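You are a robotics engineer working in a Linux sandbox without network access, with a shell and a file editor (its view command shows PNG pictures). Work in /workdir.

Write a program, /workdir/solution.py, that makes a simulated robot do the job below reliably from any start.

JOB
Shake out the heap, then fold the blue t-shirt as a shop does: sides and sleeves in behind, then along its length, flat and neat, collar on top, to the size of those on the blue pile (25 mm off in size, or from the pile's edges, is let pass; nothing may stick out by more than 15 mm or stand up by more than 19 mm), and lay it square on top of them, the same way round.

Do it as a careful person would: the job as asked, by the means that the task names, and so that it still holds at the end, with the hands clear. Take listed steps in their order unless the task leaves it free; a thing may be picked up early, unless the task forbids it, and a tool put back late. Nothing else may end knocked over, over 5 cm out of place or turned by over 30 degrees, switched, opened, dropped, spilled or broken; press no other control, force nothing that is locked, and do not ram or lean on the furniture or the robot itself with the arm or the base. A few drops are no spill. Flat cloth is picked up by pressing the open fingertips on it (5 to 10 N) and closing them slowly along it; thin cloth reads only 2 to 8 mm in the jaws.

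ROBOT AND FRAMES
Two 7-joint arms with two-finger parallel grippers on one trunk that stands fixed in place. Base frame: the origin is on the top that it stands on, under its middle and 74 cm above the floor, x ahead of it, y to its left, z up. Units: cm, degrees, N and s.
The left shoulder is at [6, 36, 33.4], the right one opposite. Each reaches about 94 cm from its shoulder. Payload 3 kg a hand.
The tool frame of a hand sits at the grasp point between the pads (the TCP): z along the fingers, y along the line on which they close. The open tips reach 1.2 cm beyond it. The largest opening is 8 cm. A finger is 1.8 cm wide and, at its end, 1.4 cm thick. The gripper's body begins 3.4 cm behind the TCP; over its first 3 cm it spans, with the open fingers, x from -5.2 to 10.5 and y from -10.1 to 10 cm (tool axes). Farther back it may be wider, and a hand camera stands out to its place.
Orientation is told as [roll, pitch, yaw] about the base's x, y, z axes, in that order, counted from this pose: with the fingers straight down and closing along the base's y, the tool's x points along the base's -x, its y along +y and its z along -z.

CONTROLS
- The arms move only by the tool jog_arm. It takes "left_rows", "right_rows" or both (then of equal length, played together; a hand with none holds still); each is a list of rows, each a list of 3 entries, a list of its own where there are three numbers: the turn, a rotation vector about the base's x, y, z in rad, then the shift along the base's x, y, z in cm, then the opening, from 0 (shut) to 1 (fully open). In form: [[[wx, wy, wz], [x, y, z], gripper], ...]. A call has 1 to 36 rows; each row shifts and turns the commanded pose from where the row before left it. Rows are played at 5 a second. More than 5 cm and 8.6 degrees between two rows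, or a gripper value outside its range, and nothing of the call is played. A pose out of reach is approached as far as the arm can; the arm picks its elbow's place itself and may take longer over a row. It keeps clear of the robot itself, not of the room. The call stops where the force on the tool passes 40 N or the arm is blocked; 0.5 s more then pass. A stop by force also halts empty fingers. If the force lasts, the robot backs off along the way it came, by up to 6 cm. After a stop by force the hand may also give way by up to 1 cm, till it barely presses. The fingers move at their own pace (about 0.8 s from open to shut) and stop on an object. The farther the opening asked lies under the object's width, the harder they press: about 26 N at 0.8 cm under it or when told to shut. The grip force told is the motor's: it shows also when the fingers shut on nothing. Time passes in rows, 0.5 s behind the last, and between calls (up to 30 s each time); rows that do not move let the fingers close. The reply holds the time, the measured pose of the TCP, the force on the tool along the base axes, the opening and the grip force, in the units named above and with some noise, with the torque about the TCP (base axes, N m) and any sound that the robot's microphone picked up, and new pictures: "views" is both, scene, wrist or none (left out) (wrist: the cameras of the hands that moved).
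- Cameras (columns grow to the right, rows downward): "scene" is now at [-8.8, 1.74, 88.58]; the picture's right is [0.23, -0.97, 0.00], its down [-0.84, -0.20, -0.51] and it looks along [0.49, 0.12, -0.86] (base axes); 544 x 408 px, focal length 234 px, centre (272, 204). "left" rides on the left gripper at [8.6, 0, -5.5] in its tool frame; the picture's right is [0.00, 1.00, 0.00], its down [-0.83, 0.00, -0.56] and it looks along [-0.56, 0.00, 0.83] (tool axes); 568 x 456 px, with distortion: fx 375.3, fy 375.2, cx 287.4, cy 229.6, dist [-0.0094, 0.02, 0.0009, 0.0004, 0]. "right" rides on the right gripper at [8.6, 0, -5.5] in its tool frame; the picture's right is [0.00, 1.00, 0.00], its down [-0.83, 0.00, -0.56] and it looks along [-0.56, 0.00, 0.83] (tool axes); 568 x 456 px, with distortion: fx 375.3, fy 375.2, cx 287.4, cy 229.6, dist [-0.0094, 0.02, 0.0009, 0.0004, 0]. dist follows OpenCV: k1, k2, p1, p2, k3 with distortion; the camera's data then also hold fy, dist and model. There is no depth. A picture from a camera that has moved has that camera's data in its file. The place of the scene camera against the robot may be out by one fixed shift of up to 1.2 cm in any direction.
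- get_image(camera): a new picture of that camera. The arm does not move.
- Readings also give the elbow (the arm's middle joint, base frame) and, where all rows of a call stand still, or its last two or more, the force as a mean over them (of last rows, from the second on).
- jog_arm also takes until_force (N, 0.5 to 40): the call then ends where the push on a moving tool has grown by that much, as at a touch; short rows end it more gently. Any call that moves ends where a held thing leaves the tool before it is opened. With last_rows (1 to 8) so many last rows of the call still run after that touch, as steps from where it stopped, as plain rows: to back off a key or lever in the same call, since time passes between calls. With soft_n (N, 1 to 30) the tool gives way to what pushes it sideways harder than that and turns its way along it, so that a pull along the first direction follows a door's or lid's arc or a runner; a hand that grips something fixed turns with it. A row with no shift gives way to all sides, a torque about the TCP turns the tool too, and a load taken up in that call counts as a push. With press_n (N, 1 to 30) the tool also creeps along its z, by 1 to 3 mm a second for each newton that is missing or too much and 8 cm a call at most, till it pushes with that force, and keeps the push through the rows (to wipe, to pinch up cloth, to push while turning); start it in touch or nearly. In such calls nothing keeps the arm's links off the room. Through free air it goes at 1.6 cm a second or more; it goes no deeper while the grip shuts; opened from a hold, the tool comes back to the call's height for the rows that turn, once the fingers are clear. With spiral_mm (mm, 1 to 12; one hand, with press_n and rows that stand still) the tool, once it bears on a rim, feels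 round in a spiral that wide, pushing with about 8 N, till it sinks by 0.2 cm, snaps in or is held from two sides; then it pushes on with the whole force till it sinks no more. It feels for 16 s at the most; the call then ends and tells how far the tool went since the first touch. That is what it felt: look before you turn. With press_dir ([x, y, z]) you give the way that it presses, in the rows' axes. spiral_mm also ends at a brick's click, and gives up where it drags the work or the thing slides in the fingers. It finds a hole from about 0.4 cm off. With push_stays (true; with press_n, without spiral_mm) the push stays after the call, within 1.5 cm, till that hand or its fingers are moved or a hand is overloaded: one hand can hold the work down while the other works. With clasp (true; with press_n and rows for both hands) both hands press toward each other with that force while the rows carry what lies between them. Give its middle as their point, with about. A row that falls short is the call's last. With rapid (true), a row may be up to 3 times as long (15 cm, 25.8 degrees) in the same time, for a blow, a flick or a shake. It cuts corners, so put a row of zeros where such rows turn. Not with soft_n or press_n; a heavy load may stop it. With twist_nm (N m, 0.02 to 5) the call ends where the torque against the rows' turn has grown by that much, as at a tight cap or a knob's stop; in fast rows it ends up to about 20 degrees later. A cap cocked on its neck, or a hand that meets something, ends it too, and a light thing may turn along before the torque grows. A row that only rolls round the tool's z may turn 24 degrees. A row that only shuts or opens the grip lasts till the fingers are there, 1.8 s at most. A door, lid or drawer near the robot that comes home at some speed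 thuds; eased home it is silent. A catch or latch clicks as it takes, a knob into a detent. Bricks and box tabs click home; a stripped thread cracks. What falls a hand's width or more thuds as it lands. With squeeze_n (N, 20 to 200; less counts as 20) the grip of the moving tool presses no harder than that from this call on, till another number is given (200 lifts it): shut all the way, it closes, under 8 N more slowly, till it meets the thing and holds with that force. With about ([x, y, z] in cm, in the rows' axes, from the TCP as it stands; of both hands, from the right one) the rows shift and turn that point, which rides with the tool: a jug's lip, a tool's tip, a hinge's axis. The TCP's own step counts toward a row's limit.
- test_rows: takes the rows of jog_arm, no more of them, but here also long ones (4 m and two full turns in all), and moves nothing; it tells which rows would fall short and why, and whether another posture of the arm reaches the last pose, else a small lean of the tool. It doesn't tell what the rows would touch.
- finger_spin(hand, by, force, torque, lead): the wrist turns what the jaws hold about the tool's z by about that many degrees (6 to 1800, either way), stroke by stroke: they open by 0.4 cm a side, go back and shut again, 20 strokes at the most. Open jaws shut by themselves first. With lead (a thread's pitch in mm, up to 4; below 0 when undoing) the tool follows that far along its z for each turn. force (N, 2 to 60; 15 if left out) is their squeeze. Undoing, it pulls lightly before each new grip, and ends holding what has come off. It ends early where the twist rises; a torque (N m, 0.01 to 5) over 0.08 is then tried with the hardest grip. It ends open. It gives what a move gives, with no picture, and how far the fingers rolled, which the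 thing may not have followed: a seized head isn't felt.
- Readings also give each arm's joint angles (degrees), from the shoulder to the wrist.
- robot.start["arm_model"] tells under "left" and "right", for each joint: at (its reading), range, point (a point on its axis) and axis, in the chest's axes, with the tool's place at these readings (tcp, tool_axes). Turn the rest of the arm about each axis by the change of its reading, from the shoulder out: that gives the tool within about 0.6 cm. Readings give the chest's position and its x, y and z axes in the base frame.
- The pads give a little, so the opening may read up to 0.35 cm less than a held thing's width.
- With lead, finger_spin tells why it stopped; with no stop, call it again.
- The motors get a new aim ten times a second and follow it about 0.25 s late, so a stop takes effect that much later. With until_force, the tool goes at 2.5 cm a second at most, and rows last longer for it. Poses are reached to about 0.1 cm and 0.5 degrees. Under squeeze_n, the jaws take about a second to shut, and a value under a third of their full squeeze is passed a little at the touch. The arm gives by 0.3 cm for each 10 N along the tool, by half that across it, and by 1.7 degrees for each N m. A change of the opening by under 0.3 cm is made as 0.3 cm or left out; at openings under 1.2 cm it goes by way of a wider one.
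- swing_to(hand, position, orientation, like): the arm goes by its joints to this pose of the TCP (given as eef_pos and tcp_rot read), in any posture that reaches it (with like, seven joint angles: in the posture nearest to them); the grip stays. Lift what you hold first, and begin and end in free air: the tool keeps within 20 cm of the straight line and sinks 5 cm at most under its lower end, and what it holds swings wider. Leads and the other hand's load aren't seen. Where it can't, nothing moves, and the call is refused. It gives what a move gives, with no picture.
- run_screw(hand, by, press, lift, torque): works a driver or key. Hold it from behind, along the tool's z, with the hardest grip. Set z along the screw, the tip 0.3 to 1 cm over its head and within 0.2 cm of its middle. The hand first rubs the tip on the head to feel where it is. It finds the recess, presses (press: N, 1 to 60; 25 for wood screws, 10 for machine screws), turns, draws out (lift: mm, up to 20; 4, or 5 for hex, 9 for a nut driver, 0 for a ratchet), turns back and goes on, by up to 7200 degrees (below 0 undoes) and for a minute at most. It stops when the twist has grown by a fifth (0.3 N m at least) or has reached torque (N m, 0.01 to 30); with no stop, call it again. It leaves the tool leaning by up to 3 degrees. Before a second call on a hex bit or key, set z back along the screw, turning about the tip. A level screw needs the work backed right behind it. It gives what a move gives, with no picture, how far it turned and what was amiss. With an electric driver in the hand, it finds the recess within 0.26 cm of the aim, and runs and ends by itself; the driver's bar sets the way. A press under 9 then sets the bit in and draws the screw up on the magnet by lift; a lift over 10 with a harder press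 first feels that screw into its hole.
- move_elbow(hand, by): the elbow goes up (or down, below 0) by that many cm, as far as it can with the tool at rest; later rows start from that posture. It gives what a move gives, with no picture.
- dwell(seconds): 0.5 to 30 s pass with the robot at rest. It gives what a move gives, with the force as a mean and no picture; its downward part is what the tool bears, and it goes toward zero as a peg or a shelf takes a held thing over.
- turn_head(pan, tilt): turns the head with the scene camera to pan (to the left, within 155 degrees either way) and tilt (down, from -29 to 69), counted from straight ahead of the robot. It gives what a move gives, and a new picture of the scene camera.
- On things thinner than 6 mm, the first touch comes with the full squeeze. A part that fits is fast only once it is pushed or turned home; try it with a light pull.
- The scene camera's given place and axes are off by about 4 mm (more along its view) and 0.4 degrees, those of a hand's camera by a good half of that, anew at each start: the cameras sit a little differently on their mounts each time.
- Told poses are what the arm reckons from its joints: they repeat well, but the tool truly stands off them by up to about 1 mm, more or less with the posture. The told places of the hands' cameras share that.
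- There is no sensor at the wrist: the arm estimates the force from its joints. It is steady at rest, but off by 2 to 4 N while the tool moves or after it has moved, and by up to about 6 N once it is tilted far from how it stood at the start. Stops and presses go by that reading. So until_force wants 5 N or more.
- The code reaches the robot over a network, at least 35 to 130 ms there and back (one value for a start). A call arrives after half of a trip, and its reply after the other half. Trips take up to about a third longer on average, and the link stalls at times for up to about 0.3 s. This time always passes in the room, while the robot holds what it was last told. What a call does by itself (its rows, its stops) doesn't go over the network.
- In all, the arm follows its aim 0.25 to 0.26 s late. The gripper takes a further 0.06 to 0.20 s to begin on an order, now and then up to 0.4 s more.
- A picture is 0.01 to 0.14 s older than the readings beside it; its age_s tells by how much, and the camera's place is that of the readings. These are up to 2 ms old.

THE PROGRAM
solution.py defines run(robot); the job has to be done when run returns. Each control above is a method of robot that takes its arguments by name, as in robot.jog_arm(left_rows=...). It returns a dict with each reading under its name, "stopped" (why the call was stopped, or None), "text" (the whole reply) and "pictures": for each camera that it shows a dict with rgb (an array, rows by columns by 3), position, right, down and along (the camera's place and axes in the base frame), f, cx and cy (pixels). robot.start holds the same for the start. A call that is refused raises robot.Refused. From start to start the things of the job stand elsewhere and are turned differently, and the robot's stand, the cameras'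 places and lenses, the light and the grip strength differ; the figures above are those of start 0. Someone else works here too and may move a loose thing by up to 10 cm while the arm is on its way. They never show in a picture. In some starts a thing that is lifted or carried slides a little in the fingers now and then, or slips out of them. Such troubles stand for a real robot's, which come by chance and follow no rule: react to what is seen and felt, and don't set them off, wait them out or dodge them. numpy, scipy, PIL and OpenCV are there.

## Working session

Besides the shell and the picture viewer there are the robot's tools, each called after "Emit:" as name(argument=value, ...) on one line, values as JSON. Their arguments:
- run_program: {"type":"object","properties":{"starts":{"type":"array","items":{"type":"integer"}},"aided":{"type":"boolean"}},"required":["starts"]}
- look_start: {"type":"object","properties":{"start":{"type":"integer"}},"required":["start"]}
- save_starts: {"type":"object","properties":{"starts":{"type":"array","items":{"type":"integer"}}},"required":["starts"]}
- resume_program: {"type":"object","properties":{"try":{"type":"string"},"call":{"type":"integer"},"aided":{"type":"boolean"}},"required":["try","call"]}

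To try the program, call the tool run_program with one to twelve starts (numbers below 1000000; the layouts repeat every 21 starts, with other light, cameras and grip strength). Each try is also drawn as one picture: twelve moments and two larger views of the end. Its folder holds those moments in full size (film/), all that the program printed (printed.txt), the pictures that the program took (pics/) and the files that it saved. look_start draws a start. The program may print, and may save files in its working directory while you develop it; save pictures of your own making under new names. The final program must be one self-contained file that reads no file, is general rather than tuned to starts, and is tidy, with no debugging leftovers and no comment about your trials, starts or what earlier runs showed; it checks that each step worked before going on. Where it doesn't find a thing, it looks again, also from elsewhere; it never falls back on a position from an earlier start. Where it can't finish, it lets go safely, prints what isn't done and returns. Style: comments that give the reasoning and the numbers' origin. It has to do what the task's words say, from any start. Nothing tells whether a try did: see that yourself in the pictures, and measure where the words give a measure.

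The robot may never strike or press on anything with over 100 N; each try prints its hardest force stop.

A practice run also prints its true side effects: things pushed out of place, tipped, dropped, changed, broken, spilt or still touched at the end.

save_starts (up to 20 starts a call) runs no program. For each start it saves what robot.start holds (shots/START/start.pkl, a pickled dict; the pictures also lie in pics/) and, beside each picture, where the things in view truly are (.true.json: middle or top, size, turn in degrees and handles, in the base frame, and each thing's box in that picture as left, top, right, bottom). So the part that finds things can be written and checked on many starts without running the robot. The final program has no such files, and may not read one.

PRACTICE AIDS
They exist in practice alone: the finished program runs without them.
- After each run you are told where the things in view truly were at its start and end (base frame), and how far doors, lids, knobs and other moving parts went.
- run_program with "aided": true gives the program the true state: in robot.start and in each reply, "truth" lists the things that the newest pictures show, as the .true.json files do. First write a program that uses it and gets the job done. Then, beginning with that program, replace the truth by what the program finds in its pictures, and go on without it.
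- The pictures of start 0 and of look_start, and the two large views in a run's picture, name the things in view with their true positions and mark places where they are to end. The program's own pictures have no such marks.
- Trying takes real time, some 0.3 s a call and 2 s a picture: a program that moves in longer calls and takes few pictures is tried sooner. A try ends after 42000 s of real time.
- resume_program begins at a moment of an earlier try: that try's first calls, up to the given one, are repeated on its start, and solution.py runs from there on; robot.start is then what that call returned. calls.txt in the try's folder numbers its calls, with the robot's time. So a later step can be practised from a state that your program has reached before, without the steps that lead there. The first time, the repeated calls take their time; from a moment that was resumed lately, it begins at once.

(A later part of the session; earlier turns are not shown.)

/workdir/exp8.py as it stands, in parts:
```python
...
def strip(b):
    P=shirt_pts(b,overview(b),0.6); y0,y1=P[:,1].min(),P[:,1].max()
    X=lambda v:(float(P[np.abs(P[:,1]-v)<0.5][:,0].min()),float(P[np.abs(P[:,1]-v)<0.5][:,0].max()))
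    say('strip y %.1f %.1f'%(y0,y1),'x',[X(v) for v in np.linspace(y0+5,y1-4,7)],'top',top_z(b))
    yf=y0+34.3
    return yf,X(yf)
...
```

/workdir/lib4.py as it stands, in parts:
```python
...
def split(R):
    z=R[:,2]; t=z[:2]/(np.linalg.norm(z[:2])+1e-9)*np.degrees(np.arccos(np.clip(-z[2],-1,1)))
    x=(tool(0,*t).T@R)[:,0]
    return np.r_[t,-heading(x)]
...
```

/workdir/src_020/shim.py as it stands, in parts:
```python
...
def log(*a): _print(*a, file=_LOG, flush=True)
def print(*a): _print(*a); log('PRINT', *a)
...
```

View /tmp/m.png

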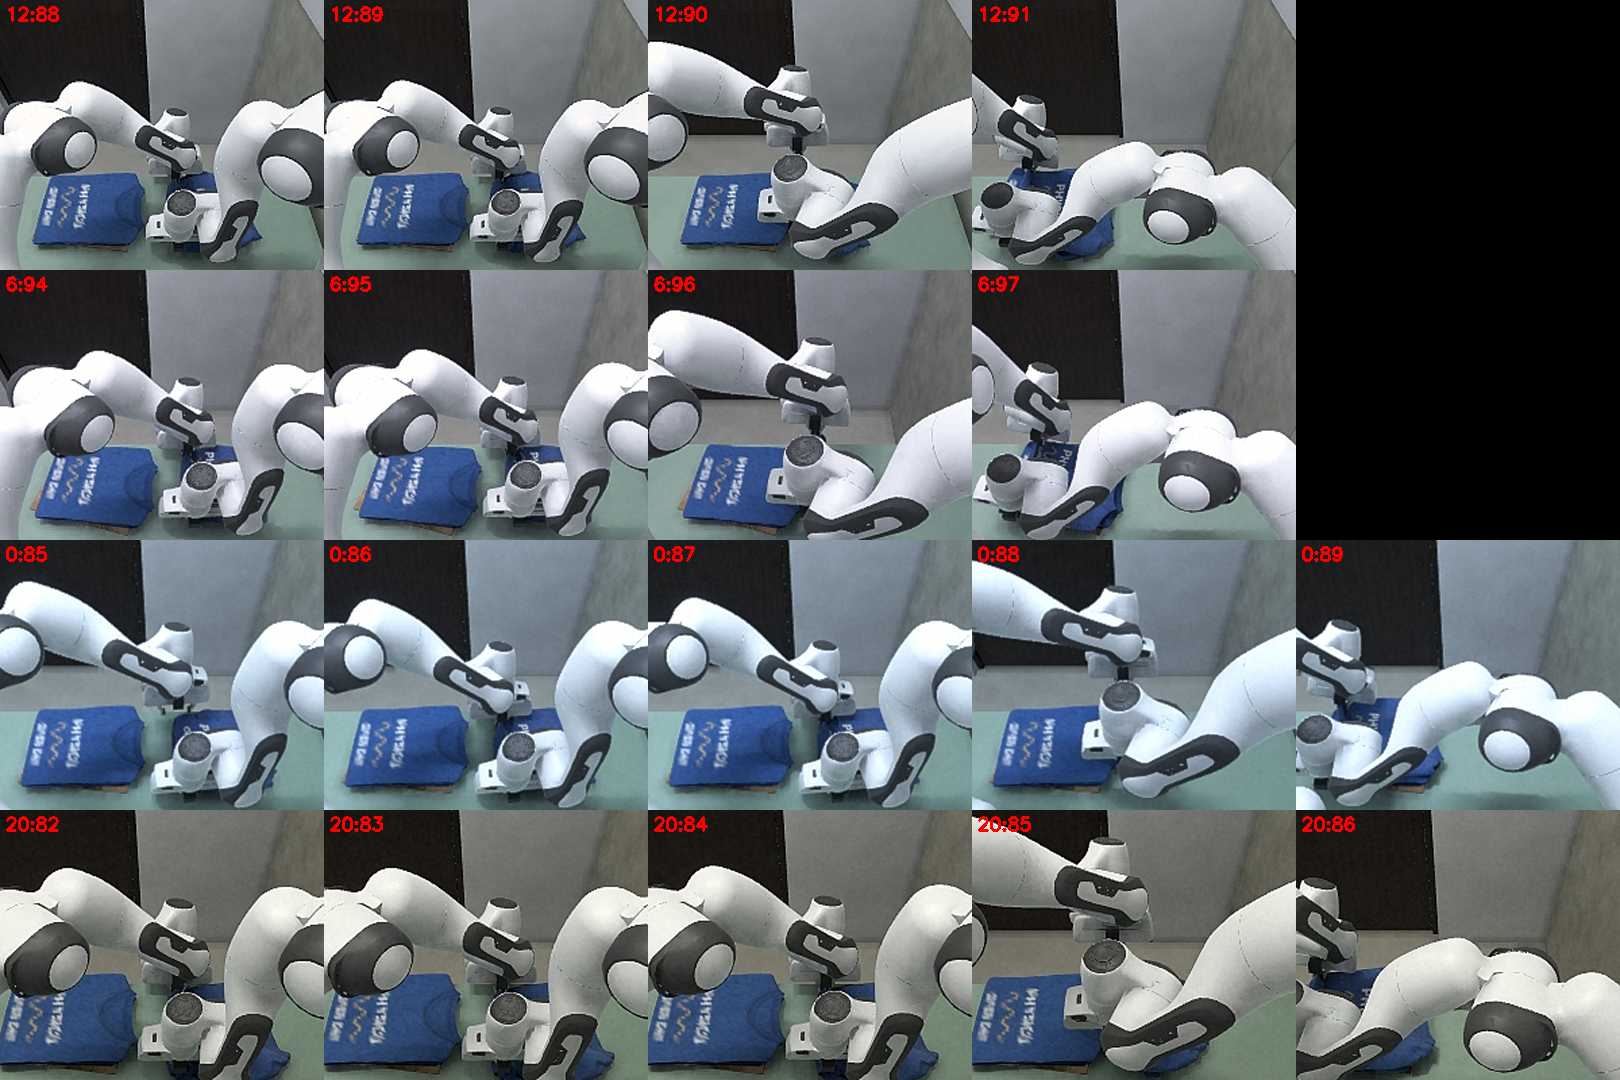

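```bash
cd /workdir; cat > tr.py <<'E'
"""truth at the end of stages"""
import re,sys,numpy as np
np.set_printoptions(precision=1,suppress=True,linewidth=220)
def events(r):
    t=None; out=[]
    for l in open('runs/%s/log.txt'%r):
        if l.startswith('   truth'):
            m=re.match(r'   truth (\[\[.*?\]\]) (\[.*?\]) (\S+) (\S+)(?: (\[\[.*?\]\]) (\[.*?\]))?',l); t=dict(own=np.array(eval(m[1])),neck=np.array(eval(m[2])),top=float(m[4]),box=np.array(eval(m[5])) if m[5] else None)
        elif l.startswith('--> '): out.append((l.split()[1],t,l.strip()))
    return out
if __name__=='__main__':
  for st in sys.argv[2].split(','):
    print(st)
    for s in sys.argv[3:]:
        for n,t,l in events('%s_start%s'%(sys.argv[1],s)):
            if n==st: print('%2s'%s,*[' %5.1f %5.1f %3.1f |'%tuple(p) for p in [*t['own'],t['neck']]],t['top']); break
E
python3 tr.py 020 fold_line,see_strip,see_packet,check_stack 0 6 11 14 15 19 3 12 17 20 9 18;  python3 tr.py 018 see_strip 0 1 2 4 5 6 7 9 11; python3 tr.py 017 see_strip 0 1 3 4 5 8 11
```

```text
fold_line
 0   59.2  20.2 1.1 |   25.5  18.4 0.2 |   20.1 -17.0 0.1 |   59.0 -30.8 0.5 |   24.9 -28.6 1.4 | 7.5
 6   58.0  23.4 0.5 |   29.3  19.7 0.1 |   19.0 -17.2 0.1 |   59.0 -28.8 -4.7 |   27.7 -29.9 0.2 | 8.5
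11   58.0  24.3 1.3 |   31.3  19.7 0.1 |   18.2 -15.8 0.1 |   59.1 -29.2 -3.3 |   26.6 -28.2 0.7 | 7.0
14   56.0  24.2 1.8 |   32.0  21.2 0.1 |   21.4 -16.4 0.1 |   59.4 -31.6 -2.1 |   24.2 -30.0 1.3 | 6.2
15   56.1  24.2 1.9 |   33.1  17.5 0.1 |   17.8 -18.3 0.1 |   56.0 -29.9 2.2 |   28.7 -27.2 1.4 | 7.0
19   55.7  23.4 2.0 |   33.9  17.4 0.1 |   23.1 -18.5 0.1 |   59.7 -29.5 -2.4 |   29.7 -30.7 0.2 | 5.6
 3   56.0  23.2 1.5 |   22.1  21.5 0.2 |   29.2 -22.1 0.1 |   59.8 -30.9 0.0 |   28.2 -31.7 0.2 | 5.7
12   59.3  21.8 -0.5 |   30.7  22.6 0.1 |   23.2 -16.2 0.1 |   59.6 -31.2 -0.3 |   25.2 -27.6 2.0 | 6.7
17   54.0  25.4 1.9 |   27.8  19.7 0.1 |   24.6 -17.0 0.1 |   59.0 -29.7 -2.3 |   26.3 -28.4 1.3 | 5.8
20   57.7  23.0 2.0 |   24.9  21.4 0.2 |   29.0 -20.3 0.1 |   59.6 -31.5 -0.6 |   27.4 -28.4 2.1 | 6.5
 9   64.3  17.9 -0.3 |   36.8  16.1 0.2 |   17.2 -18.3 0.1 |   59.0 -23.4 -1.1 |   28.8 -28.4 0.8 | 7.7
18   51.2  21.3 1.3 |   37.4   4.7 0.8 |   15.9 -17.8 0.1 |   59.0 -24.6 -1.0 |   26.1 -29.1 2.6 | 7.0
see_strip
 0   47.3  26.8 0.4 |   32.7  25.6 0.2 |   46.9 -23.4 0.1 |   39.2 -25.5 0.5 |   40.5 -37.2 0.2 | 3.1
 6   40.5  26.7 0.6 |   29.8  25.8 0.2 |   46.4 -25.7 0.1 |   31.7 -28.7 0.7 |   45.0 -37.4 0.3 | 2.6
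11   43.3  26.5 0.2 |   33.7  24.1 0.2 |   46.9 -27.7 0.1 |   32.3 -26.9 0.7 |   44.4 -39.6 0.2 | 2.7
14   46.6  24.9 0.5 |   36.3  24.3 0.1 |   46.6 -22.6 0.1 |   34.1 -26.6 1.4 |   39.5 -37.6 0.2 | 3.2
15   44.9  25.9 0.2 |   33.3  26.0 0.2 |   47.1 -20.6 0.1 |   35.6 -27.3 0.9 |   38.8 -38.6 0.2 | 3.4
19   44.5  26.1 0.5 |   36.9  24.0 0.2 |   46.1 -24.3 0.1 |   34.4 -27.4 0.8 |   41.6 -38.9 0.2 | 3.7
 3   46.1  26.2 0.4 |   28.5  24.6 0.1 |   47.1 -26.1 0.2 |   34.9 -28.2 1.3 |   41.0 -36.0 0.2 | 4.1
12   49.5  24.0 0.2 |   30.4  24.8 0.1 |   45.2 -20.9 0.1 |   40.0 -26.7 1.4 |   37.7 -36.6 0.2 | 3.5
17   43.4  25.8 0.2 |   28.8  24.1 0.2 |   37.7 -24.9 0.5 |   33.0 -27.6 1.8 |   42.9 -37.0 0.2 | 4.1
20   45.5  25.1 0.2 |   25.7  22.3 0.2 |   45.7 -27.1 0.1 |   34.8 -28.8 2.1 |   40.3 -37.3 0.2 | 4.3
see_packet
 0   47.1 -14.9 0.3 |   33.2 -15.4 0.1 |   45.8 -20.2 2.8 |   39.5 -22.0 1.1 |   42.0 -32.6 0.2 | 5.3
 6   40.4 -17.5 0.2 |   30.5 -18.3 0.1 |   44.4 -22.0 2.8 |   32.4 -24.8 1.9 |   44.1 -32.5 0.2 | 5.4
11   42.8 -16.0 0.2 |   32.7 -18.6 0.1 |   43.0 -25.7 0.6 |   34.4 -24.3 3.1 |   45.7 -34.5 0.2 | 5.5
14   50.3 -19.6 0.2 |   37.8 -14.9 0.1 |   45.1 -21.2 2.0 |   38.2 -22.8 2.5 |   42.5 -31.3 0.2 | 6.8
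15   49.3 -19.9 0.1 |   35.7 -14.8 0.1 |   45.9 -19.5 2.5 |   37.4 -21.9 2.3 |   40.6 -33.1 0.2 | 7.1
19   49.0 -18.2 0.2 |   41.7 -18.1 0.1 |   45.6 -20.3 2.3 |   38.3 -23.2 2.0 |   44.6 -32.7 0.2 | 6.6
 3   50.8 -19.4 0.1 |   29.2 -15.7 0.1 |   42.2 -22.6 0.4 |   38.9 -22.1 2.1 |   42.5 -30.7 0.2 | 6.9
12   55.1 -20.8 0.2 |   32.4 -12.3 0.1 |   41.9 -19.9 1.0 |   41.8 -22.5 0.2 |   39.3 -32.0 0.4 | 6.8
17   51.6 -21.8 0.6 |   38.3 -13.6 0.1 |   35.8 -18.0 0.4 |   38.5 -18.6 0.8 |   47.6 -27.9 0.2 | 8.9
20   48.5 -17.6 0.2 |   27.6 -18.1 0.1 |   43.0 -22.6 0.5 |   36.2 -24.2 1.9 |   40.1 -32.8 0.2 | 5.8
check_stack
 0   49.3  12.8 5.6 |   36.0  10.5 5.7 |   48.3  21.7 5.6 |   41.6  17.7 5.7 |   44.0   7.1 4.9 | 8.6
 6   36.6  11.0 5.3 |   26.6  12.0 5.6 |   41.9  20.4 5.7 |   28.8  19.3 6.4 |   37.4   7.3 4.9 | 9.8
11   39.5   7.7 5.4 |   29.0  10.9 5.9 |   40.6  14.5 5.7 |   31.9  16.9 6.0 |   41.8   4.7 4.9 | 8.8
14   41.9   9.7 6.2 |   28.0  13.2 5.6 |   40.0  17.4 5.4 |   32.7  18.3 6.8 |   34.4   8.6 4.9 | 9.3
15   51.1  15.1 5.0 |   36.1  12.2 5.4 |   47.7  21.6 5.9 |   38.7  19.3 5.6 |   40.6   7.2 4.9 | 9.2
19   42.1  10.7 5.6 |   32.3  12.2 5.8 |   39.7  18.3 6.0 |   32.1  16.9 6.7 |   36.7   6.4 4.9 | 8.3
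 3   49.1  12.3 5.5 |   27.3  14.8 3.5 |   40.8  16.0 5.7 |   37.9  18.4 6.3 |   39.3   8.3 4.9 | 8.4
12   51.9  14.9 5.2 |   26.1  15.2 1.9 |   38.3  18.8 5.3 |   38.4  15.9 5.3 |   37.2   8.5 3.0 | 8.7
17   48.6  12.3 5.3 |   27.5  15.3 5.4 |   31.5  18.5 5.3 |   35.1  17.8 5.2 |   42.7   7.8 4.9 | 8.9
20   51.8  13.3 5.5 |   28.9  11.4 3.2 |   44.9  17.6 5.2 |   37.8  16.2 6.1 |   41.7   7.2 4.9 | 9.0
see_strip
 0   47.0  24.5 0.2 |   29.7  25.9 0.1 |   49.6 -19.7 0.1 |   39.9 -28.1 0.5 |   36.1 -38.0 0.2 | 2.9
 1   45.1  23.6 0.2 |   30.9  26.2 0.2 |   47.3 -20.0 0.1 |   40.3 -28.9 1.0 |   36.5 -38.8 0.2 | 3.0
 2   45.7  23.1 0.2 |   28.1  26.0 0.2 |   47.0 -18.8 0.1 |   39.9 -30.8 0.7 |   35.8 -38.2 0.2 | 3.4
 4   43.4  21.3 0.2 |   27.7  26.9 0.2 |   46.7 -20.2 0.1 |   36.5 -30.5 0.5 |   37.0 -39.6 0.2 | 3.1
 5   41.9  22.1 0.2 |   26.2  27.5 0.2 |   49.3 -20.5 0.1 |   38.3 -32.4 1.3 |   36.5 -40.1 0.2 | 2.9
 6   39.8  23.0 0.2 |   25.8  29.1 0.2 |   46.3 -17.5 0.1 |   39.7 -31.2 0.6 |   36.0 -38.3 0.2 | 2.7
 7   46.3  21.5 0.8 |   34.3  27.9 0.2 |   45.4 -17.5 0.1 |   40.6 -31.8 0.6 |   34.2 -38.1 0.3 | 3.1
 9   53.4  19.1 0.1 |   28.8  28.2 0.2 |   49.3 -18.2 0.1 |   39.1 -32.1 0.8 |   35.8 -38.5 0.2 | 3.0
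11   43.3  24.2 0.2 |   31.2  27.3 0.2 |   48.5 -18.7 0.1 |   39.7 -29.7 1.3 |   36.1 -38.6 0.2 | 2.9
see_strip
```

```bash
cd /workdir; ls; wc -l src/*.py; cat mk; cat src/a_robot.py
```

```text
armstart.py
core.py
dry7.py
dry8.py
exp3.py
exp4.py
exp5.py
exp6.py
exp7.py
exp8.py
hang.py
holds.py
hv.py
kin.py
lg
lib0.py
lib1.py
lib2.py
lib3.py
lib4.py
log.txt
lp.py
mk
mock.py
montage.py
ov.py
ov2.py
ov3.py
picks.py
pics
pile.py
pile2.py
pk.py
pushes.py
pushes19.py
res1.py
res2.py
runs
sc.py
shots
solution.py
src
src_017
src_018
src_019
src_020
st.py
start0
stereo.py
t
tr.py
util.py
  375 src/a_robot.py
  112 src/b_see.py
  225 src/c_pile.py
  447 src/d_cloth.py
   17 src/pushtest.py
   72 src/shim.py
 1248 total
#!/bin/bash
cd /workdir; cat src/a_robot.py src/b_see.py src/c_pile.py src/d_cloth.py > core.py; cat core.py "$@" > solution.py
"""Shake out a t-shirt, fold it as a shop does and lay it on the pile.

1. Shake out: the hands pass the shirt from corner to corner, shaking it each time, till they
   hold it by one side (sleeve in the right hand, hem in the left) with the print toward the robot.
2. Sides in: it is laid face up, lifted by the line on which that side folds, and laid again in
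   an S, which puts both sides and sleeves behind. That leaves a strip across the table.
3. Along its length: the strip is lifted by its middle and the hem half drawn under the collar half.
4. Onto the pile: a folded shirt keeps its shape only while two hands draw it over a surface, and
   the right hand cannot do that where the pile stands. So the pile is slid on its board to the
   shirt, the shirt is drawn up onto it, and the pile is slid back to its place.
Each step is checked in a picture; a poor result is shaken out and folded again.

Units are cm, degrees and N, in the base frame.
"""
import cv2
import numpy as np
from scipy import ndimage as ndi
from scipy.spatial.transform import Rotation

HANDS = ('left', 'right')
SIDE = {'left': 1, 'right': -1}
OTHER = {'left': 'right', 'right': 'left'}
FAST = dict(rapid=True, step=9, turn=16)  # for empty hands: about 60 % of the longest rapid row


class Failed(Exception):
    """A step did not leave what the next one needs."""


def both(f):
    return {h: f(h) for h in HANDS}


# ---------------------------------------------------------------- geometry

DOWN = np.diag([-1., 1., -1.])  # the tool's axes at roll, pitch and yaw 0


def unit(angle):
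    return np.array([np.cos(np.radians(angle)), np.sin(np.radians(angle))])


def heading(d):
    return np.degrees(np.arctan2(d[1], d[0]))


def nearest_angle(angle, wanted, period):
    return (angle - wanted + period / 2) % period - period / 2 + wanted


def rotation(vector):
    return cv2.Rodrigues(np.asarray(vector, float))[0]


def rotation_vector(R):
    return cv2.Rodrigues(R)[0].ravel()


def tool(yaw, lean_x=0, lean_y=0):
    """Tool axes: fingers down and turned by yaw, then leant so that they point toward +x and +y."""
    return rotation(np.radians([lean_y, -lean_x, 0])) @ rotation([0, 0, np.radians(yaw)]) @ DOWN


def tool_angles(R):
    """The arguments of tool() that give R."""
    lean = unit(heading(R[:, 2])) * np.degrees(np.arccos(np.clip(-R[2, 2], -1, 1)))
    return np.r_[-heading((tool(0, *lean).T @ R)[:, 0]), lean]


def across(hand, lean_x=0, lean_in=0):
    """Fingers that close along x, across an edge stretched between the hands; camera outward."""
    return tool(-SIDE[hand] * 90, lean_x, -SIDE[hand] * lean_in)


class Rect:
    """A rectangle on the table. u runs from its collar end to its other end, v to the left of u."""

    def __init__(self, centre, angle, length=0.0, width=0.0):
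        self.centre, self.angle = np.array(centre, float), angle
        self.length, self.width = length, width
        self.u, self.v = unit(angle), unit(angle + 90)

    @staticmethod
    def around(points, angle):
        """The smallest one round the points, with u within 45 degrees of that angle."""
        axes = Rect((0, 0), nearest_angle(cv2.minAreaRect(points.astype(np.float32))[2], angle, 90))
        q = axes.local(points)
        return Rect(axes.at(*(q.min(0) + q.max(0)) / 2), axes.angle, *np.ptp(q, axis=0))

    def at(self, along, aside):
        return self.centre + self.u * along + self.v * aside

    def local(self, points):
        return (points - self.centre) @ np.c_[self.u, self.v]

    def outside(self, points):
        """How far each point lies beyond the edges (below 0: inside)."""
        return (np.abs(self.local(points)) - [self.length / 2, self.width / 2]).max(-1)

    def moved(self, centre, angle):
        return Rect(centre, angle, self.length, self.width)


# ---------------------------------------------------------------- the arms

class Arm:
    """An arm's kinematics. The robot does not keep its elbows off the walls, so each path is
    followed on this model before it is played."""

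    UPPER, FORE = 32.7, 39.3  # shoulder to elbow and elbow to wrist, as arm_model has them
    HAND, OFFSET = 21.0, 8.8  # the wrist lies this far behind the TCP and beside the tool's axis

    def __init__(self, start, hand):
        model, chest = start['arm_model'][hand], np.array(start['chest position'])
        self.side = SIDE[hand]
        self.at, self.range = np.array(model['at']), np.array(model['range'])
        self.points = np.array(model['point']) + chest
        self.axes = np.array(model['axis']) / np.linalg.norm(model['axis'], axis=1)[:, None]
        self.tcp, self.tool = np.array(model['tcp']) + chest, np.array(model['tool_axes']).T
        self.shoulder = self.points[1]

    def forward(self, q):
        """TCP, tool axes, and the joints' points and axes at these joint angles."""
        R, t, points, axes = np.eye(3), np.zeros(3), np.empty((7, 3)), np.empty((7, 3))
        for i, angle in enumerate(np.radians(q - self.at)):
            points[i], axes[i] = R @ self.points[i] + t, R @ self.axes[i]
            turn = rotation(axes[i] * angle)
            R, t = turn @ R, turn @ (t - points[i]) + points[i]
        return R @ self.tcp + t, R @ self.tool, points, axes

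    def step(self, q, p, R, swivel=0.0):
        """A damped least-squares step toward a pose, swinging the elbow by swivel on the way.
        Gives the new angles, and the joints' points and the pose's error before the step."""
        tcp, axes_now, points, axes = self.forward(q)
        error = np.r_[(p - tcp) / 100, 0.3 * rotation_vector(R @ axes_now.T)]  # 1 rad counts as 0.3 m
        r = (tcp - points) / 100
        speed = axes[:, [1, 2, 0]] * r[:, [2, 0, 1]] - axes[:, [2, 0, 1]] * r[:, [1, 2, 0]]
        J = np.vstack([speed.T, 0.3 * axes.T])
        d = J.T @ np.linalg.solve(J @ J.T + (1e-4 + error @ error / 2) * np.eye(6), error)
        if swivel:
            free = np.linalg.svd(J)[2][-1]
            elbow = np.cross(axes[:3], points[3] - points[:3]).T @ free[:3]
            sense = np.sign(elbow @ np.cross(points[4] - points[0], points[3] - points[0]))
            d += free * np.radians(swivel) * sense
        d *= min(1, 0.3 / (np.abs(d).max() + 1e-9))
        return np.clip(q + np.degrees(d), *self.range.T), points, 100 * np.linalg.norm(error)

    @staticmethod
    def swivel(points):
        """The elbow's angle from the top of its circle round the line from shoulder to wrist."""
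        line = (points[4] - points[0]) / np.linalg.norm(points[4] - points[0])
        level, elbow = np.cross([0, 0, 1], line), points[3] - points[0]
        return np.degrees(np.arctan2(elbow @ level, elbow @ np.cross(line, level)))

    def room(self, q, points, walls_only=False):
        """What is left, in cm, before the elbow or wrist meets the wall behind, the wall on the
        right or the head's post (the links' thickness is allowed for); also, scaled to match,
        before a joint's limit, a low elbow, or a twisted upper arm that stands nearly upright,
        from where the shoulder may spin round."""
        elbow = points[3]
        walls = min(elbow[0] + 11, elbow[1] + 40, points[4:, 1].min() + 46, np.hypot(*elbow[:2]) - 18)
        if walls_only:
            return walls
        joints = np.minimum(q - self.range[:, 0], self.range[:, 1] - q).min()
        return min(walls, (joints - 2) / 2, (60 - abs(self.swivel(points))) / 5, (40 + abs(q[1]) - abs(q[2])) / 5)

    def follow(self, q, poses, walls_only=False):
        """How many of the poses the arm passes with room to spare, and the least room on the way."""
        least = 99
        needed = min(-2 if walls_only else 0, self.room(q, self.forward(q)[2], walls_only) - 0.3)
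        for n, (p, R, _) in enumerate(poses):
            for _ in range(4):
                q, points, error = self.step(q, p, R)
            room = self.room(q, points, walls_only)
            if room < needed or (error > 1.5 and not walls_only):
                return n, least
            least = min(least, room)
        return len(poses), least

    def rise(self, reach):
        """The upper arm's angle over the level (rad), elbow up, with the wrist at shoulder + reach."""
        d = np.linalg.norm(reach, axis=-1)
        cosine = (self.UPPER ** 2 + d * d - self.FORE ** 2) / (2 * self.UPPER * d)
        return np.arcsin(reach[..., 2] / d) + np.arccos(np.clip(cosine, -1, 1))

    def postures(self, q):
        """Other joint angles for the same pose: elbow up, then swung ever farther to each side."""
        p, R, points, _ = self.forward(q)
        reach = points[4] - points[0]
        upright = q
        for roll in (0, 60, -60):
            # The elbow sits 14.6 degrees off the upper arm's axis.
            k = [-self.side * heading(reach), 90 - 14.6 - np.degrees(self.rise(reach)), 0, q[3], 0, 60, q[6] + roll]
            k = np.clip(k, *self.range.T)
            for _ in range(25):
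                k, _, error = self.step(k, p, R)
            if error < 0.05:
                upright = k
                break
        for steps in (0, 2, -2, 4, -4, 6, -6):
            k = upright
            for swivel in [8 * np.sign(steps)] * abs(steps) + [0] * 3:
                k = self.step(k, p, R, swivel)[0]
            yield k

    def eased(self, p, R, axis=None, roomy=False):
        """R, leant (about axis, or toward the shoulder) by the least that keeps the wrist 27 to
        67 cm from the shoulder, where the arm is neither folded up nor stretched out, and the
        elbow off the walls. Roomy: a little more, where that takes the wrist out to 31 cm."""
        level = np.r_[unit(heading(p - self.shoulder) - 90), 0]
        axis = level if axis is None else axis
        leans, z = np.radians(np.arange(-70, 71, 2.0))[:, None], R[:, 2]
        z = z * np.cos(leans) + np.cross(axis, z) * np.sin(leans) + axis * (axis @ z) * (1 - np.cos(leans))
        beside = np.cross(level, z)
        beside /= np.linalg.norm(beside, axis=1)[:, None]
        reach = p - self.HAND * z - self.OFFSET * beside - self.shoulder
        d = np.linalg.norm(reach, axis=1)
        outward = reach[:, :2] / np.linalg.norm(reach[:, :2], axis=1)[:, None]
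        elbow = self.shoulder[:2] + self.UPPER * np.cos(self.rise(reach))[:, None] * outward
        lack = np.maximum.reduce([d - 67, 27 - d, -8 - elbow[:, 0], -41 - elbow[:, 1], 0 * d])
        lack += 0.05 * roomy * np.maximum(31 - d, 0)
        return rotation(axis * leans[np.argmin(lack + 0.5 * np.abs(leans[:, 0])), 0]) @ R

    def wound(self, p, yaw):
        """That yaw, give or take full turns, as the last joint's range allows it at p. The range's
        middle is 45 degrees off the line from the shoulder."""
        return nearest_angle(yaw, heading(p - self.shoulder) - 45 * self.side, 360)


class Bot:
    """The robot, moved along waypoints (position, tool axes, opening; None keeps what is),
    and what it knows of the job."""

    def __init__(self, robot):
        self.robot, self.state = robot, robot.start
        self.arm = both(lambda h: Arm(robot.start, h))
        self.grip = both(lambda h: 1.0)
        self.pile = None  # where the pile is
        self.home = None  # where it belongs, while it is away from there
        self.flaws = None  # on the last attempt: what is amiss, in place of starting over

    def call(self, name, **arguments):
        try:
            self.state = getattr(self.robot, name)(**arguments)
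        except self.robot.Refused as why:
            raise Failed(f'{name} was refused: {why}')
        return self.state

    def pos(self, hand):
        return np.array(self.state[hand + '_eef_pos'], float)

    def rot(self, hand):
        return Rotation.from_euler('xyz', self.state[hand + '_tcp_rot'], degrees=True).as_matrix() @ DOWN

    def joints(self, hand):
        return np.array(self.state[hand + '_joint angles'], float)

    def holds(self, hand):
        """Cloth reads 2 mm or more in the jaws, nothing reads about 0."""
        return self.grip[hand] == 0 and self.state[hand + '_opening'] > 0.12

    def check_hold(self, hands=HANDS):
        for h in hands:
            if not self.holds(h):
                raise Failed(f'the {h} hand has no cloth')

    def require(self, ok, flaw):
        if not ok and self.flaws is None:
            raise Failed(flaw)
        if not ok:
            self.flaws.append(flaw)

    def path(self, ways, step=4.8, turn=8.4, ease=True):
        """The waypoints cut into rows' poses, equally many for each hand. With ease, the tool
        may lean where the arm needs it."""
        poses = {h: [] for h in ways}
        now = {h: (self.pos(h), self.rot(h), self.grip[h]) for h in ways}
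        for waypoints in zip(*ways.values()):
            goal, angles, swing, rows = {}, {}, {}, 1
            for h, waypoint in zip(ways, waypoints):
                arm = self.arm[h]
                p, R, grip = (old if new is None else new for new, old in zip(waypoint, now[h]))
                p = np.array(p, float)
                R = arm.eased(p, R) if ease and waypoint[1] is not None else R
                goal[h], angles[h] = (p, R, grip), tool_angles(now[h][1])
                swing[h] = tool_angles(R) - angles[h]
                swing[h][0] = nearest_angle(swing[h][0], 0, 360)
                if abs(swing[h][0]) > 90:  # a big turn goes the way round that the wrist can
                    swing[h][0] = arm.wound(p, angles[h][0] + swing[h][0]) - arm.wound(now[h][0], angles[h][0])
                rows = max(rows, np.linalg.norm(p - now[h][0]) / step, 1.04 * np.linalg.norm(swing[h]) / turn)
            for t in np.linspace(0, 1, int(np.ceil(rows)) + 1)[1:]:
                for h in ways:
                    p, R = now[h][0] + (goal[h][0] - now[h][0]) * t, tool(*(angles[h] + swing[h] * t))
                    poses[h].append((p, self.arm[h].eased(p, R) if ease and t < 1 else R, goal[h][2]))
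            now = goal
        return poses

    def posture(self, hand, poses, spare=0):
        """Give the arm the posture in which it gets farthest along the poses, and tell how many
        of them to play next. The posture is changed only well above the table."""
        arm, q = self.arm[hand], self.joints(hand)
        n, room = arm.follow(q, poses)
        high, empty = self.pos(hand)[2] > 12, self.grip[hand] > 0
        twisted = empty and (abs(q[2]) > 45 or abs(arm.swivel(arm.forward(q)[2])) > 30)
        if high and (n < len(poses) or twisted or (spare and room < spare)):
            best, score = q, n + min(room, 3) / 10 - 0.5 * twisted
            for k in arm.postures(q):
                strays = np.linalg.norm(arm.forward((q + k) / 2)[0] - self.pos(hand))
                if arm.room(k, arm.forward(k)[2]) < 0 or (strays > 4 and not empty):
                    continue
                passed, room = arm.follow(k, poses)
                if passed + min(room, 3) / 10 > score + 0.05 and (passed == len(poses) or n < 4):
                    best, score = k, passed + min(room, 3) / 10
                if score >= len(poses) + 0.25:
                    break
            if best is not q and self.swing(hand, self.state, best):
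                n = arm.follow(self.joints(hand), poses)[0]
        if n < len(poses) and (n < 4 or not high):  # the robot copes with its own limits
            n = arm.follow(self.joints(hand), poses, walls_only=True)[0]
        return n if n == len(poses) else max(n - 1, min(n, 1))

    def swing(self, hand, readings, joints):
        try:
            self.call('swing_to', hand=hand, position=list(readings[hand + '_eef_pos']),
                      orientation=list(readings[hand + '_tcp_rot']), like=[float(a) for a in joints])
        except Failed:
            return False
        return True

    def prepare(self, ease=True, **ways):
        """Choose the postures now for a path on which they cannot be changed."""
        for hand, poses in self.path(ways, ease=ease).items():
            self.posture(hand, poses, spare=1.0)

    def move(self, left=None, right=None, step=4.8, turn=8.4, ease=True, views='none', touch=False,
             exact=True, **options):
        """Go along the waypoints, by at most step and turn a row. Tells whether the move was
        stopped, which is a failure unless a touch was expected."""
        ways = {h: w if isinstance(w, list) else [w] for h, w in zip(HANDS, (left, right)) if w is not None}
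        poses = self.path(ways, step, turn, ease)
        goal = {h: poses[h][-1][0] for h in ways}
        longest = np.array([0.149, 4.99]) * (3 if options.get('rapid') else 1)  # a row's limits
        while True:
            n = min(36, *(self.posture(h, poses[h]) for h in ways))
            if n == 0:
                raise Failed('there is no room for the arm')
            rows = {h + '_rows': [] for h in ways}
            for h in ways:
                p, R = self.pos(h), self.rot(h)
                for to_p, to_R, self.grip[h] in poses[h][:n]:
                    w, d = (v * min(1, most / (np.linalg.norm(v) + 1e-9))
                            for v, most in zip((rotation_vector(to_R @ R.T), to_p - p), longest))
                    rows[h + '_rows'].append([w.tolist(), d.tolist(), float(self.grip[h])])
                    p, R = p + d, rotation(w) @ R
                poses[h] = poses[h][n:]
            done = not any(poses.values())
            stopped = self.call('jog_arm', views=views if done or touch else 'none', **rows, **options)['stopped']
            if stopped and touch:
                return True
            if stopped:
                self.check_hold([h for h in ways if self.grip[h] == 0])
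                raise Failed(stopped)
            if done:
                break
        if exact and any(np.linalg.norm(self.pos(h) - goal[h]) > 3 for h in ways):
            raise Failed('a hand did not get where it was sent')
        return False

    def jog(self, hands, shifts, **options):
        """The same plain rows for each of these hands, with the fingers shut."""
        self.grip.update({h: 0.0 for h in hands})
        rows = [[[0, 0, 0], [0, 0, z], 0] for z in shifts]
        return self.call('jog_arm', **{h + '_rows': rows for h in hands}, **options)
```

```bash
cd /workdir; cat src/b_see.py; cat src/shim.py
```

```text
# ---------------------------------------------------------------- seeing

CELL = 0.25  # of the map into which pictures are laid; about two pixels of a hand's camera
MAP = np.stack(np.meshgrid(np.arange(70, -10, -CELL), np.arange(100, -55, -CELL), indexing='ij'), -1)
PILE_TOP = 4.7  # a board of 0.8 and two folded shirts of about 2
STACK_TOP = 6.5  # where the outline is widest once the third shirt lies on them
ASIDE = ([50, -38, 26], across('right', -10), 1)  # the right hand, out of the left camera's view


def seen_at(picture, mask, points):
    """The picture's mask at the places where these points show in it."""
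    d = points - np.asarray(picture['position'])
    depth = np.maximum(d @ picture['along'], 1e-3)
    x, y = d @ picture['right'] / depth, d @ picture['down'] / depth
    if 'dist' in picture:
        k1, k2, p1, p2, k3 = picture['dist']
        r2 = np.minimum(x * x + y * y, 2.0)
        gain = 1 + k1 * r2 + k2 * r2 ** 2 + k3 * r2 ** 3
        x, y = (x * gain + 2 * p1 * x * y + p2 * (r2 + 2 * x * x),
                y * gain + p1 * (r2 + 2 * y * y) + 2 * p2 * x * y)
    column = picture['cx'] + picture['f'] * x
    row = picture['cy'] + picture.get('fy', picture['f']) * y
    return cv2.remap(*(a.astype(np.float32) for a in (mask, column, row)), cv2.INTER_LINEAR) > 0.5


def cloth_and_ink(picture, points):
    """Which points show blue cloth, and which of them show its print. Blueness is a ratio of
    colours, which shade does not change, taken against the picture's least blue parts, which
    takes out the camera's colour cast; the cloth lies about 0.6 above them."""
    log = np.log(cv2.GaussianBlur(picture['rgb'].astype(np.float32), (0, 0), 0.8) + 8)
    blueness = log[..., 2] - (log[..., 0] + log[..., 1]) / 2
    blue = blueness > np.median(blueness[blueness < np.percentile(blueness, 5) + 0.35]) + 0.3
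    cloth = seen_at(picture, ndi.binary_fill_holes(ndi.binary_closing(blue, iterations=2) | blue), points)
    return cloth, ndi.binary_erosion(cloth, iterations=4) & ~seen_at(picture, blue, points)


def pieces(mask, least):
    """The mask's connected parts of more than so many cells, largest first."""
    labels, count = ndi.label(mask)
    sizes = np.bincount(labels.ravel(), minlength=count + 1)
    return [labels == k for k in 1 + np.argsort(-sizes[1:]) if sizes[k] > least]


class View:
    """A picture laid onto the level plane at height z, as seen from above."""

    def __init__(self, picture, z):
        self.camera, self.z = np.asarray(picture['position']), z
        self.cloth, self.ink = cloth_and_ink(picture, np.dstack([MAP, np.full(MAP.shape[:2], z)]))

    def things(self, pile=None):
        """The blue things of over 30 square cm, apart from what the pile covers."""
        cloth = self.cloth
        for z in (0, PILE_TOP) if pile else ():
            scale = (self.camera[2] - z) / (self.camera[2] - self.z)
            cloth = cloth & (pile.outside(self.camera[:2] + (MAP - self.camera[:2]) * scale) > 2)
        return pieces(ndi.binary_opening(cloth, iterations=2), 30 / CELL ** 2)

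    def shirt(self, pile):
        """The loose shirt's points, and those of each line of its print (the lines run along x)."""
        things = self.things(pile)
        if not things:
            raise Failed('the shirt is not in view')
        ink = self.ink & things[0]
        lines = [MAP[line & ink] for line in pieces(ndi.binary_dilation(ink, np.ones((7, 1))), 40)]
        return MAP[things[0]], [line for line in lines if len(line) > 15]


def look(bot, at, z):
    """Look straight down on a place with the left hand's camera, which is set 34 degrees off the
    fingers. They hide the far side, so the hand stands a little beyond the place."""
    bot.move(left=([at[0] + 9, at[1], 45], tool(0, -34), 1), right=ASIDE, views='wrist', exact=False, **FAST)
    return View(bot.state['pictures']['left'], z)


def survey(bot, z):
    """Look down from high enough to see all 68 cm of the shirt lying across the table."""
    bot.move(left=[([48, 20, 30], across('left', -10), 1), ([43, 0, 51], tool(-3, -28, -7), 1)],
             right=[([50, -33, 22], *ASIDE[1:]), ASIDE], views='wrist', **FAST)
    return View(bot.state['pictures']['left'], z)


def corner(points, toward):
    """Where to pinch the corner that reaches farthest that way, and the way it points.
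    2.2 cm in from the tip leaves room for the cloth to slide a little in the fingers."""
    tip = points[np.argmax(points @ toward)]
    way = heading(tip - points[np.linalg.norm(points - tip, axis=1) < 6.5].mean(0))
    return tip - 2.2 * unit(way), way


def extent(points, axis, value):
    """The least and the greatest other coordinate of the points that have this one."""
    line = points[np.abs(points[:, axis] - value) < 0.6, 1 - axis]
    if not len(line):
        raise Failed('the shirt does not lie as it should')
    return np.array([line.min(), line.max()])


def hanging_outline(bot):
    """From the scene picture, at each hundredth of the way from the left hand to the right: how
    far below the hands the cloth ends. Also the share of it that shows print."""
    left, right = bot.pos('left'), bot.pos('right')
    drop = np.arange(0, 80, 0.5)[:, None]
    points = left + (right - left) * np.linspace(0, 1, 101)[None, :, None] - drop[..., None] * [0, 0, 1]
    cloth, ink = cloth_and_ink(bot.state['pictures']['scene'], points)
    parts = pieces(cloth & (points[..., 2] > -3), 100)
    if not parts:
        raise Failed('nothing is seen hanging from the hands')
    cloth = parts[0]
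    return np.where(cloth, drop, 0).max(0), ink[cloth].mean()




# ================================================================ development only
import time as _time
_LOG = open('log.txt', 'w')
np.set_printoptions(precision=1, suppress=True, linewidth=200)
_print = print
def log(*a): _print(*a, file=_LOG, flush=True)
def print(*a): _print(*a); log('PRINT', *a)
Rect.__repr__ = lambda s: 'Rect(%.1f %.1f a=%.1f %.1fx%.1f)' % (*s.centre, s.angle, s.length, s.width)
_call = Bot.call
FILM = True
class _Cap(Exception): pass
def _logged(s, name, **k):
    if FILM and name == 'jog_arm' and k.get('views', 'none') == 'none' and (0 in s.grip.values()): k['views'] = 'scene'
    t = _time.time(); s.n = getattr(s, 'n', 0) + 1
    try: st = _call(s, name, **k)
    except Failed as e: log(s.n, name, 'REFUSED', e); raise
    log(s.n, name, 't=%.1f real=%.0f' % (st['time'], _time.time() - t), *[x for h in HANDS for x in (h[0].upper(), st[h + '_eef_pos'], np.round(st[h + '_tcp_rot']).astype(int).tolist(), st[h + '_opening'], 'F', st[h + '_wrist_force'], 'E', np.round(st[h + '_elbow']).astype(int).tolist())], st.get('stopped') or '')
    for c, p in (st.get('pictures') or {}).items(): log('   pic', c, int(p['rgb'][::37, ::41].sum()))
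    if st['time'] > CAP: print('CAP'); raise _Cap
    for t in st.get('truth') or []:
        if 'neck' in t: log('   truth', t['own_corners'], t['neck'], t['lies_open'], t['top_z'], t['corners'], t['centre'])
    return st
Bot.call = _logged
def things(b): return [(t['name'][:5], *t['centre'][:2], t['yaw']) for t in b.state.get('truth') or [] if 'own_corners' not in t]
def cloth(b): return ([t for t in b.state.get('truth') or [] if 'neck' in t] or [None])[0]
def held(b):
    t = cloth(b)
    if t is None: return ''
    d = both(lambda h: np.linalg.norm(np.array(t['own_corners']) - b.pos(h), axis=1))
    return {h: (int(d[h].argmin()), float(d[h].min().round(1))) for h in HANDS}
def stereo(b, c, name):
    for dy in (-7, 7):
        b.move(left=([c[0] + 9, c[1] + dy, 40], tool(0, -34), 1), views='wrist', exact=False, **FAST); log('STEREO', name, b.n)
def _wrap(name, after=None):
    f = globals()[name]
    def g(b, *a, **k):
        log('==', name, *a)
        r = f(b, *a, **k)
        x = after(b, r, *a) if after else ''
        if name in ('see_pile', 'slide_pile', 'widen', 'pinch', 'find_pile', 'hold_up'): log('-->', name, r, x)
        elif after or r is not None: _print('%3d t=%.0f' % (b.n, b.state['time']), name, '' if r is None else r, x or ''); log('-->', name, r, x)
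        return r
    globals()[name] = g
top_z = lambda b: 'top_z %s' % (cloth(b) or {}).get('top_z')
_wrap('find_pile', lambda b, r: things(b))
_wrap('see_pile', lambda b, r, z: (b.pile, things(b)))
_wrap('hold_up', lambda b, r: held(b))
_wrap('pinch', lambda b, r, t, *a: ' '.join('%s %s %s %s' % (h[0], b.pos(h), b.state[h + '_opening'], b.state[h + '_wrist_force'][2]) for h in t))
_wrap('pinch_through', lambda b, r, *a: [b.state[h + '_opening'] for h in HANDS])
_wrap('see_strip', lambda b, r: (top_z(b), STEREO and stereo(b, (38, -2), 'strip')))
_wrap('see_packet', lambda b, r, t: top_z(b))
_wrap('check_stack', lambda b, r, p: (top_z(b), STEREO and stereo(b, b.pile.centre, 'stack')))
_wrap('return_pile', lambda b, r, z: (top_z(b), STEREO and stereo(b, b.pile.centre, 'end')))
_wrap('widen')
for _n in ('pick_up', 'take_lowest', 'change_corner', 'lay_face_up', 'fold_line', 'fold_sides', 'fold_length', 'fetch_pile', 'draw_onto_pile', 'clear_pile', 'withdraw'): _wrap(_n)
_wrap('slide_pile', lambda b, r, p: (p, b.pile))
_require = Bot.require
def _soft(s, ok, flaw):
    if not ok: print('FLAW', flaw)
    if not any(w in flaw for w in LENIENT): _require(s, ok, flaw)
Bot.require = _soft
STEREO = True
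LENIENT = ('as wide', 'middle', 'over the pile', 'square', 'cleanly', 'sticks', 'full length', 'laid flat')
CAP = 470
ATTEMPTS = 2

_run = run
def run(robot):
    try: _run(robot)
    except _Cap: pass
```

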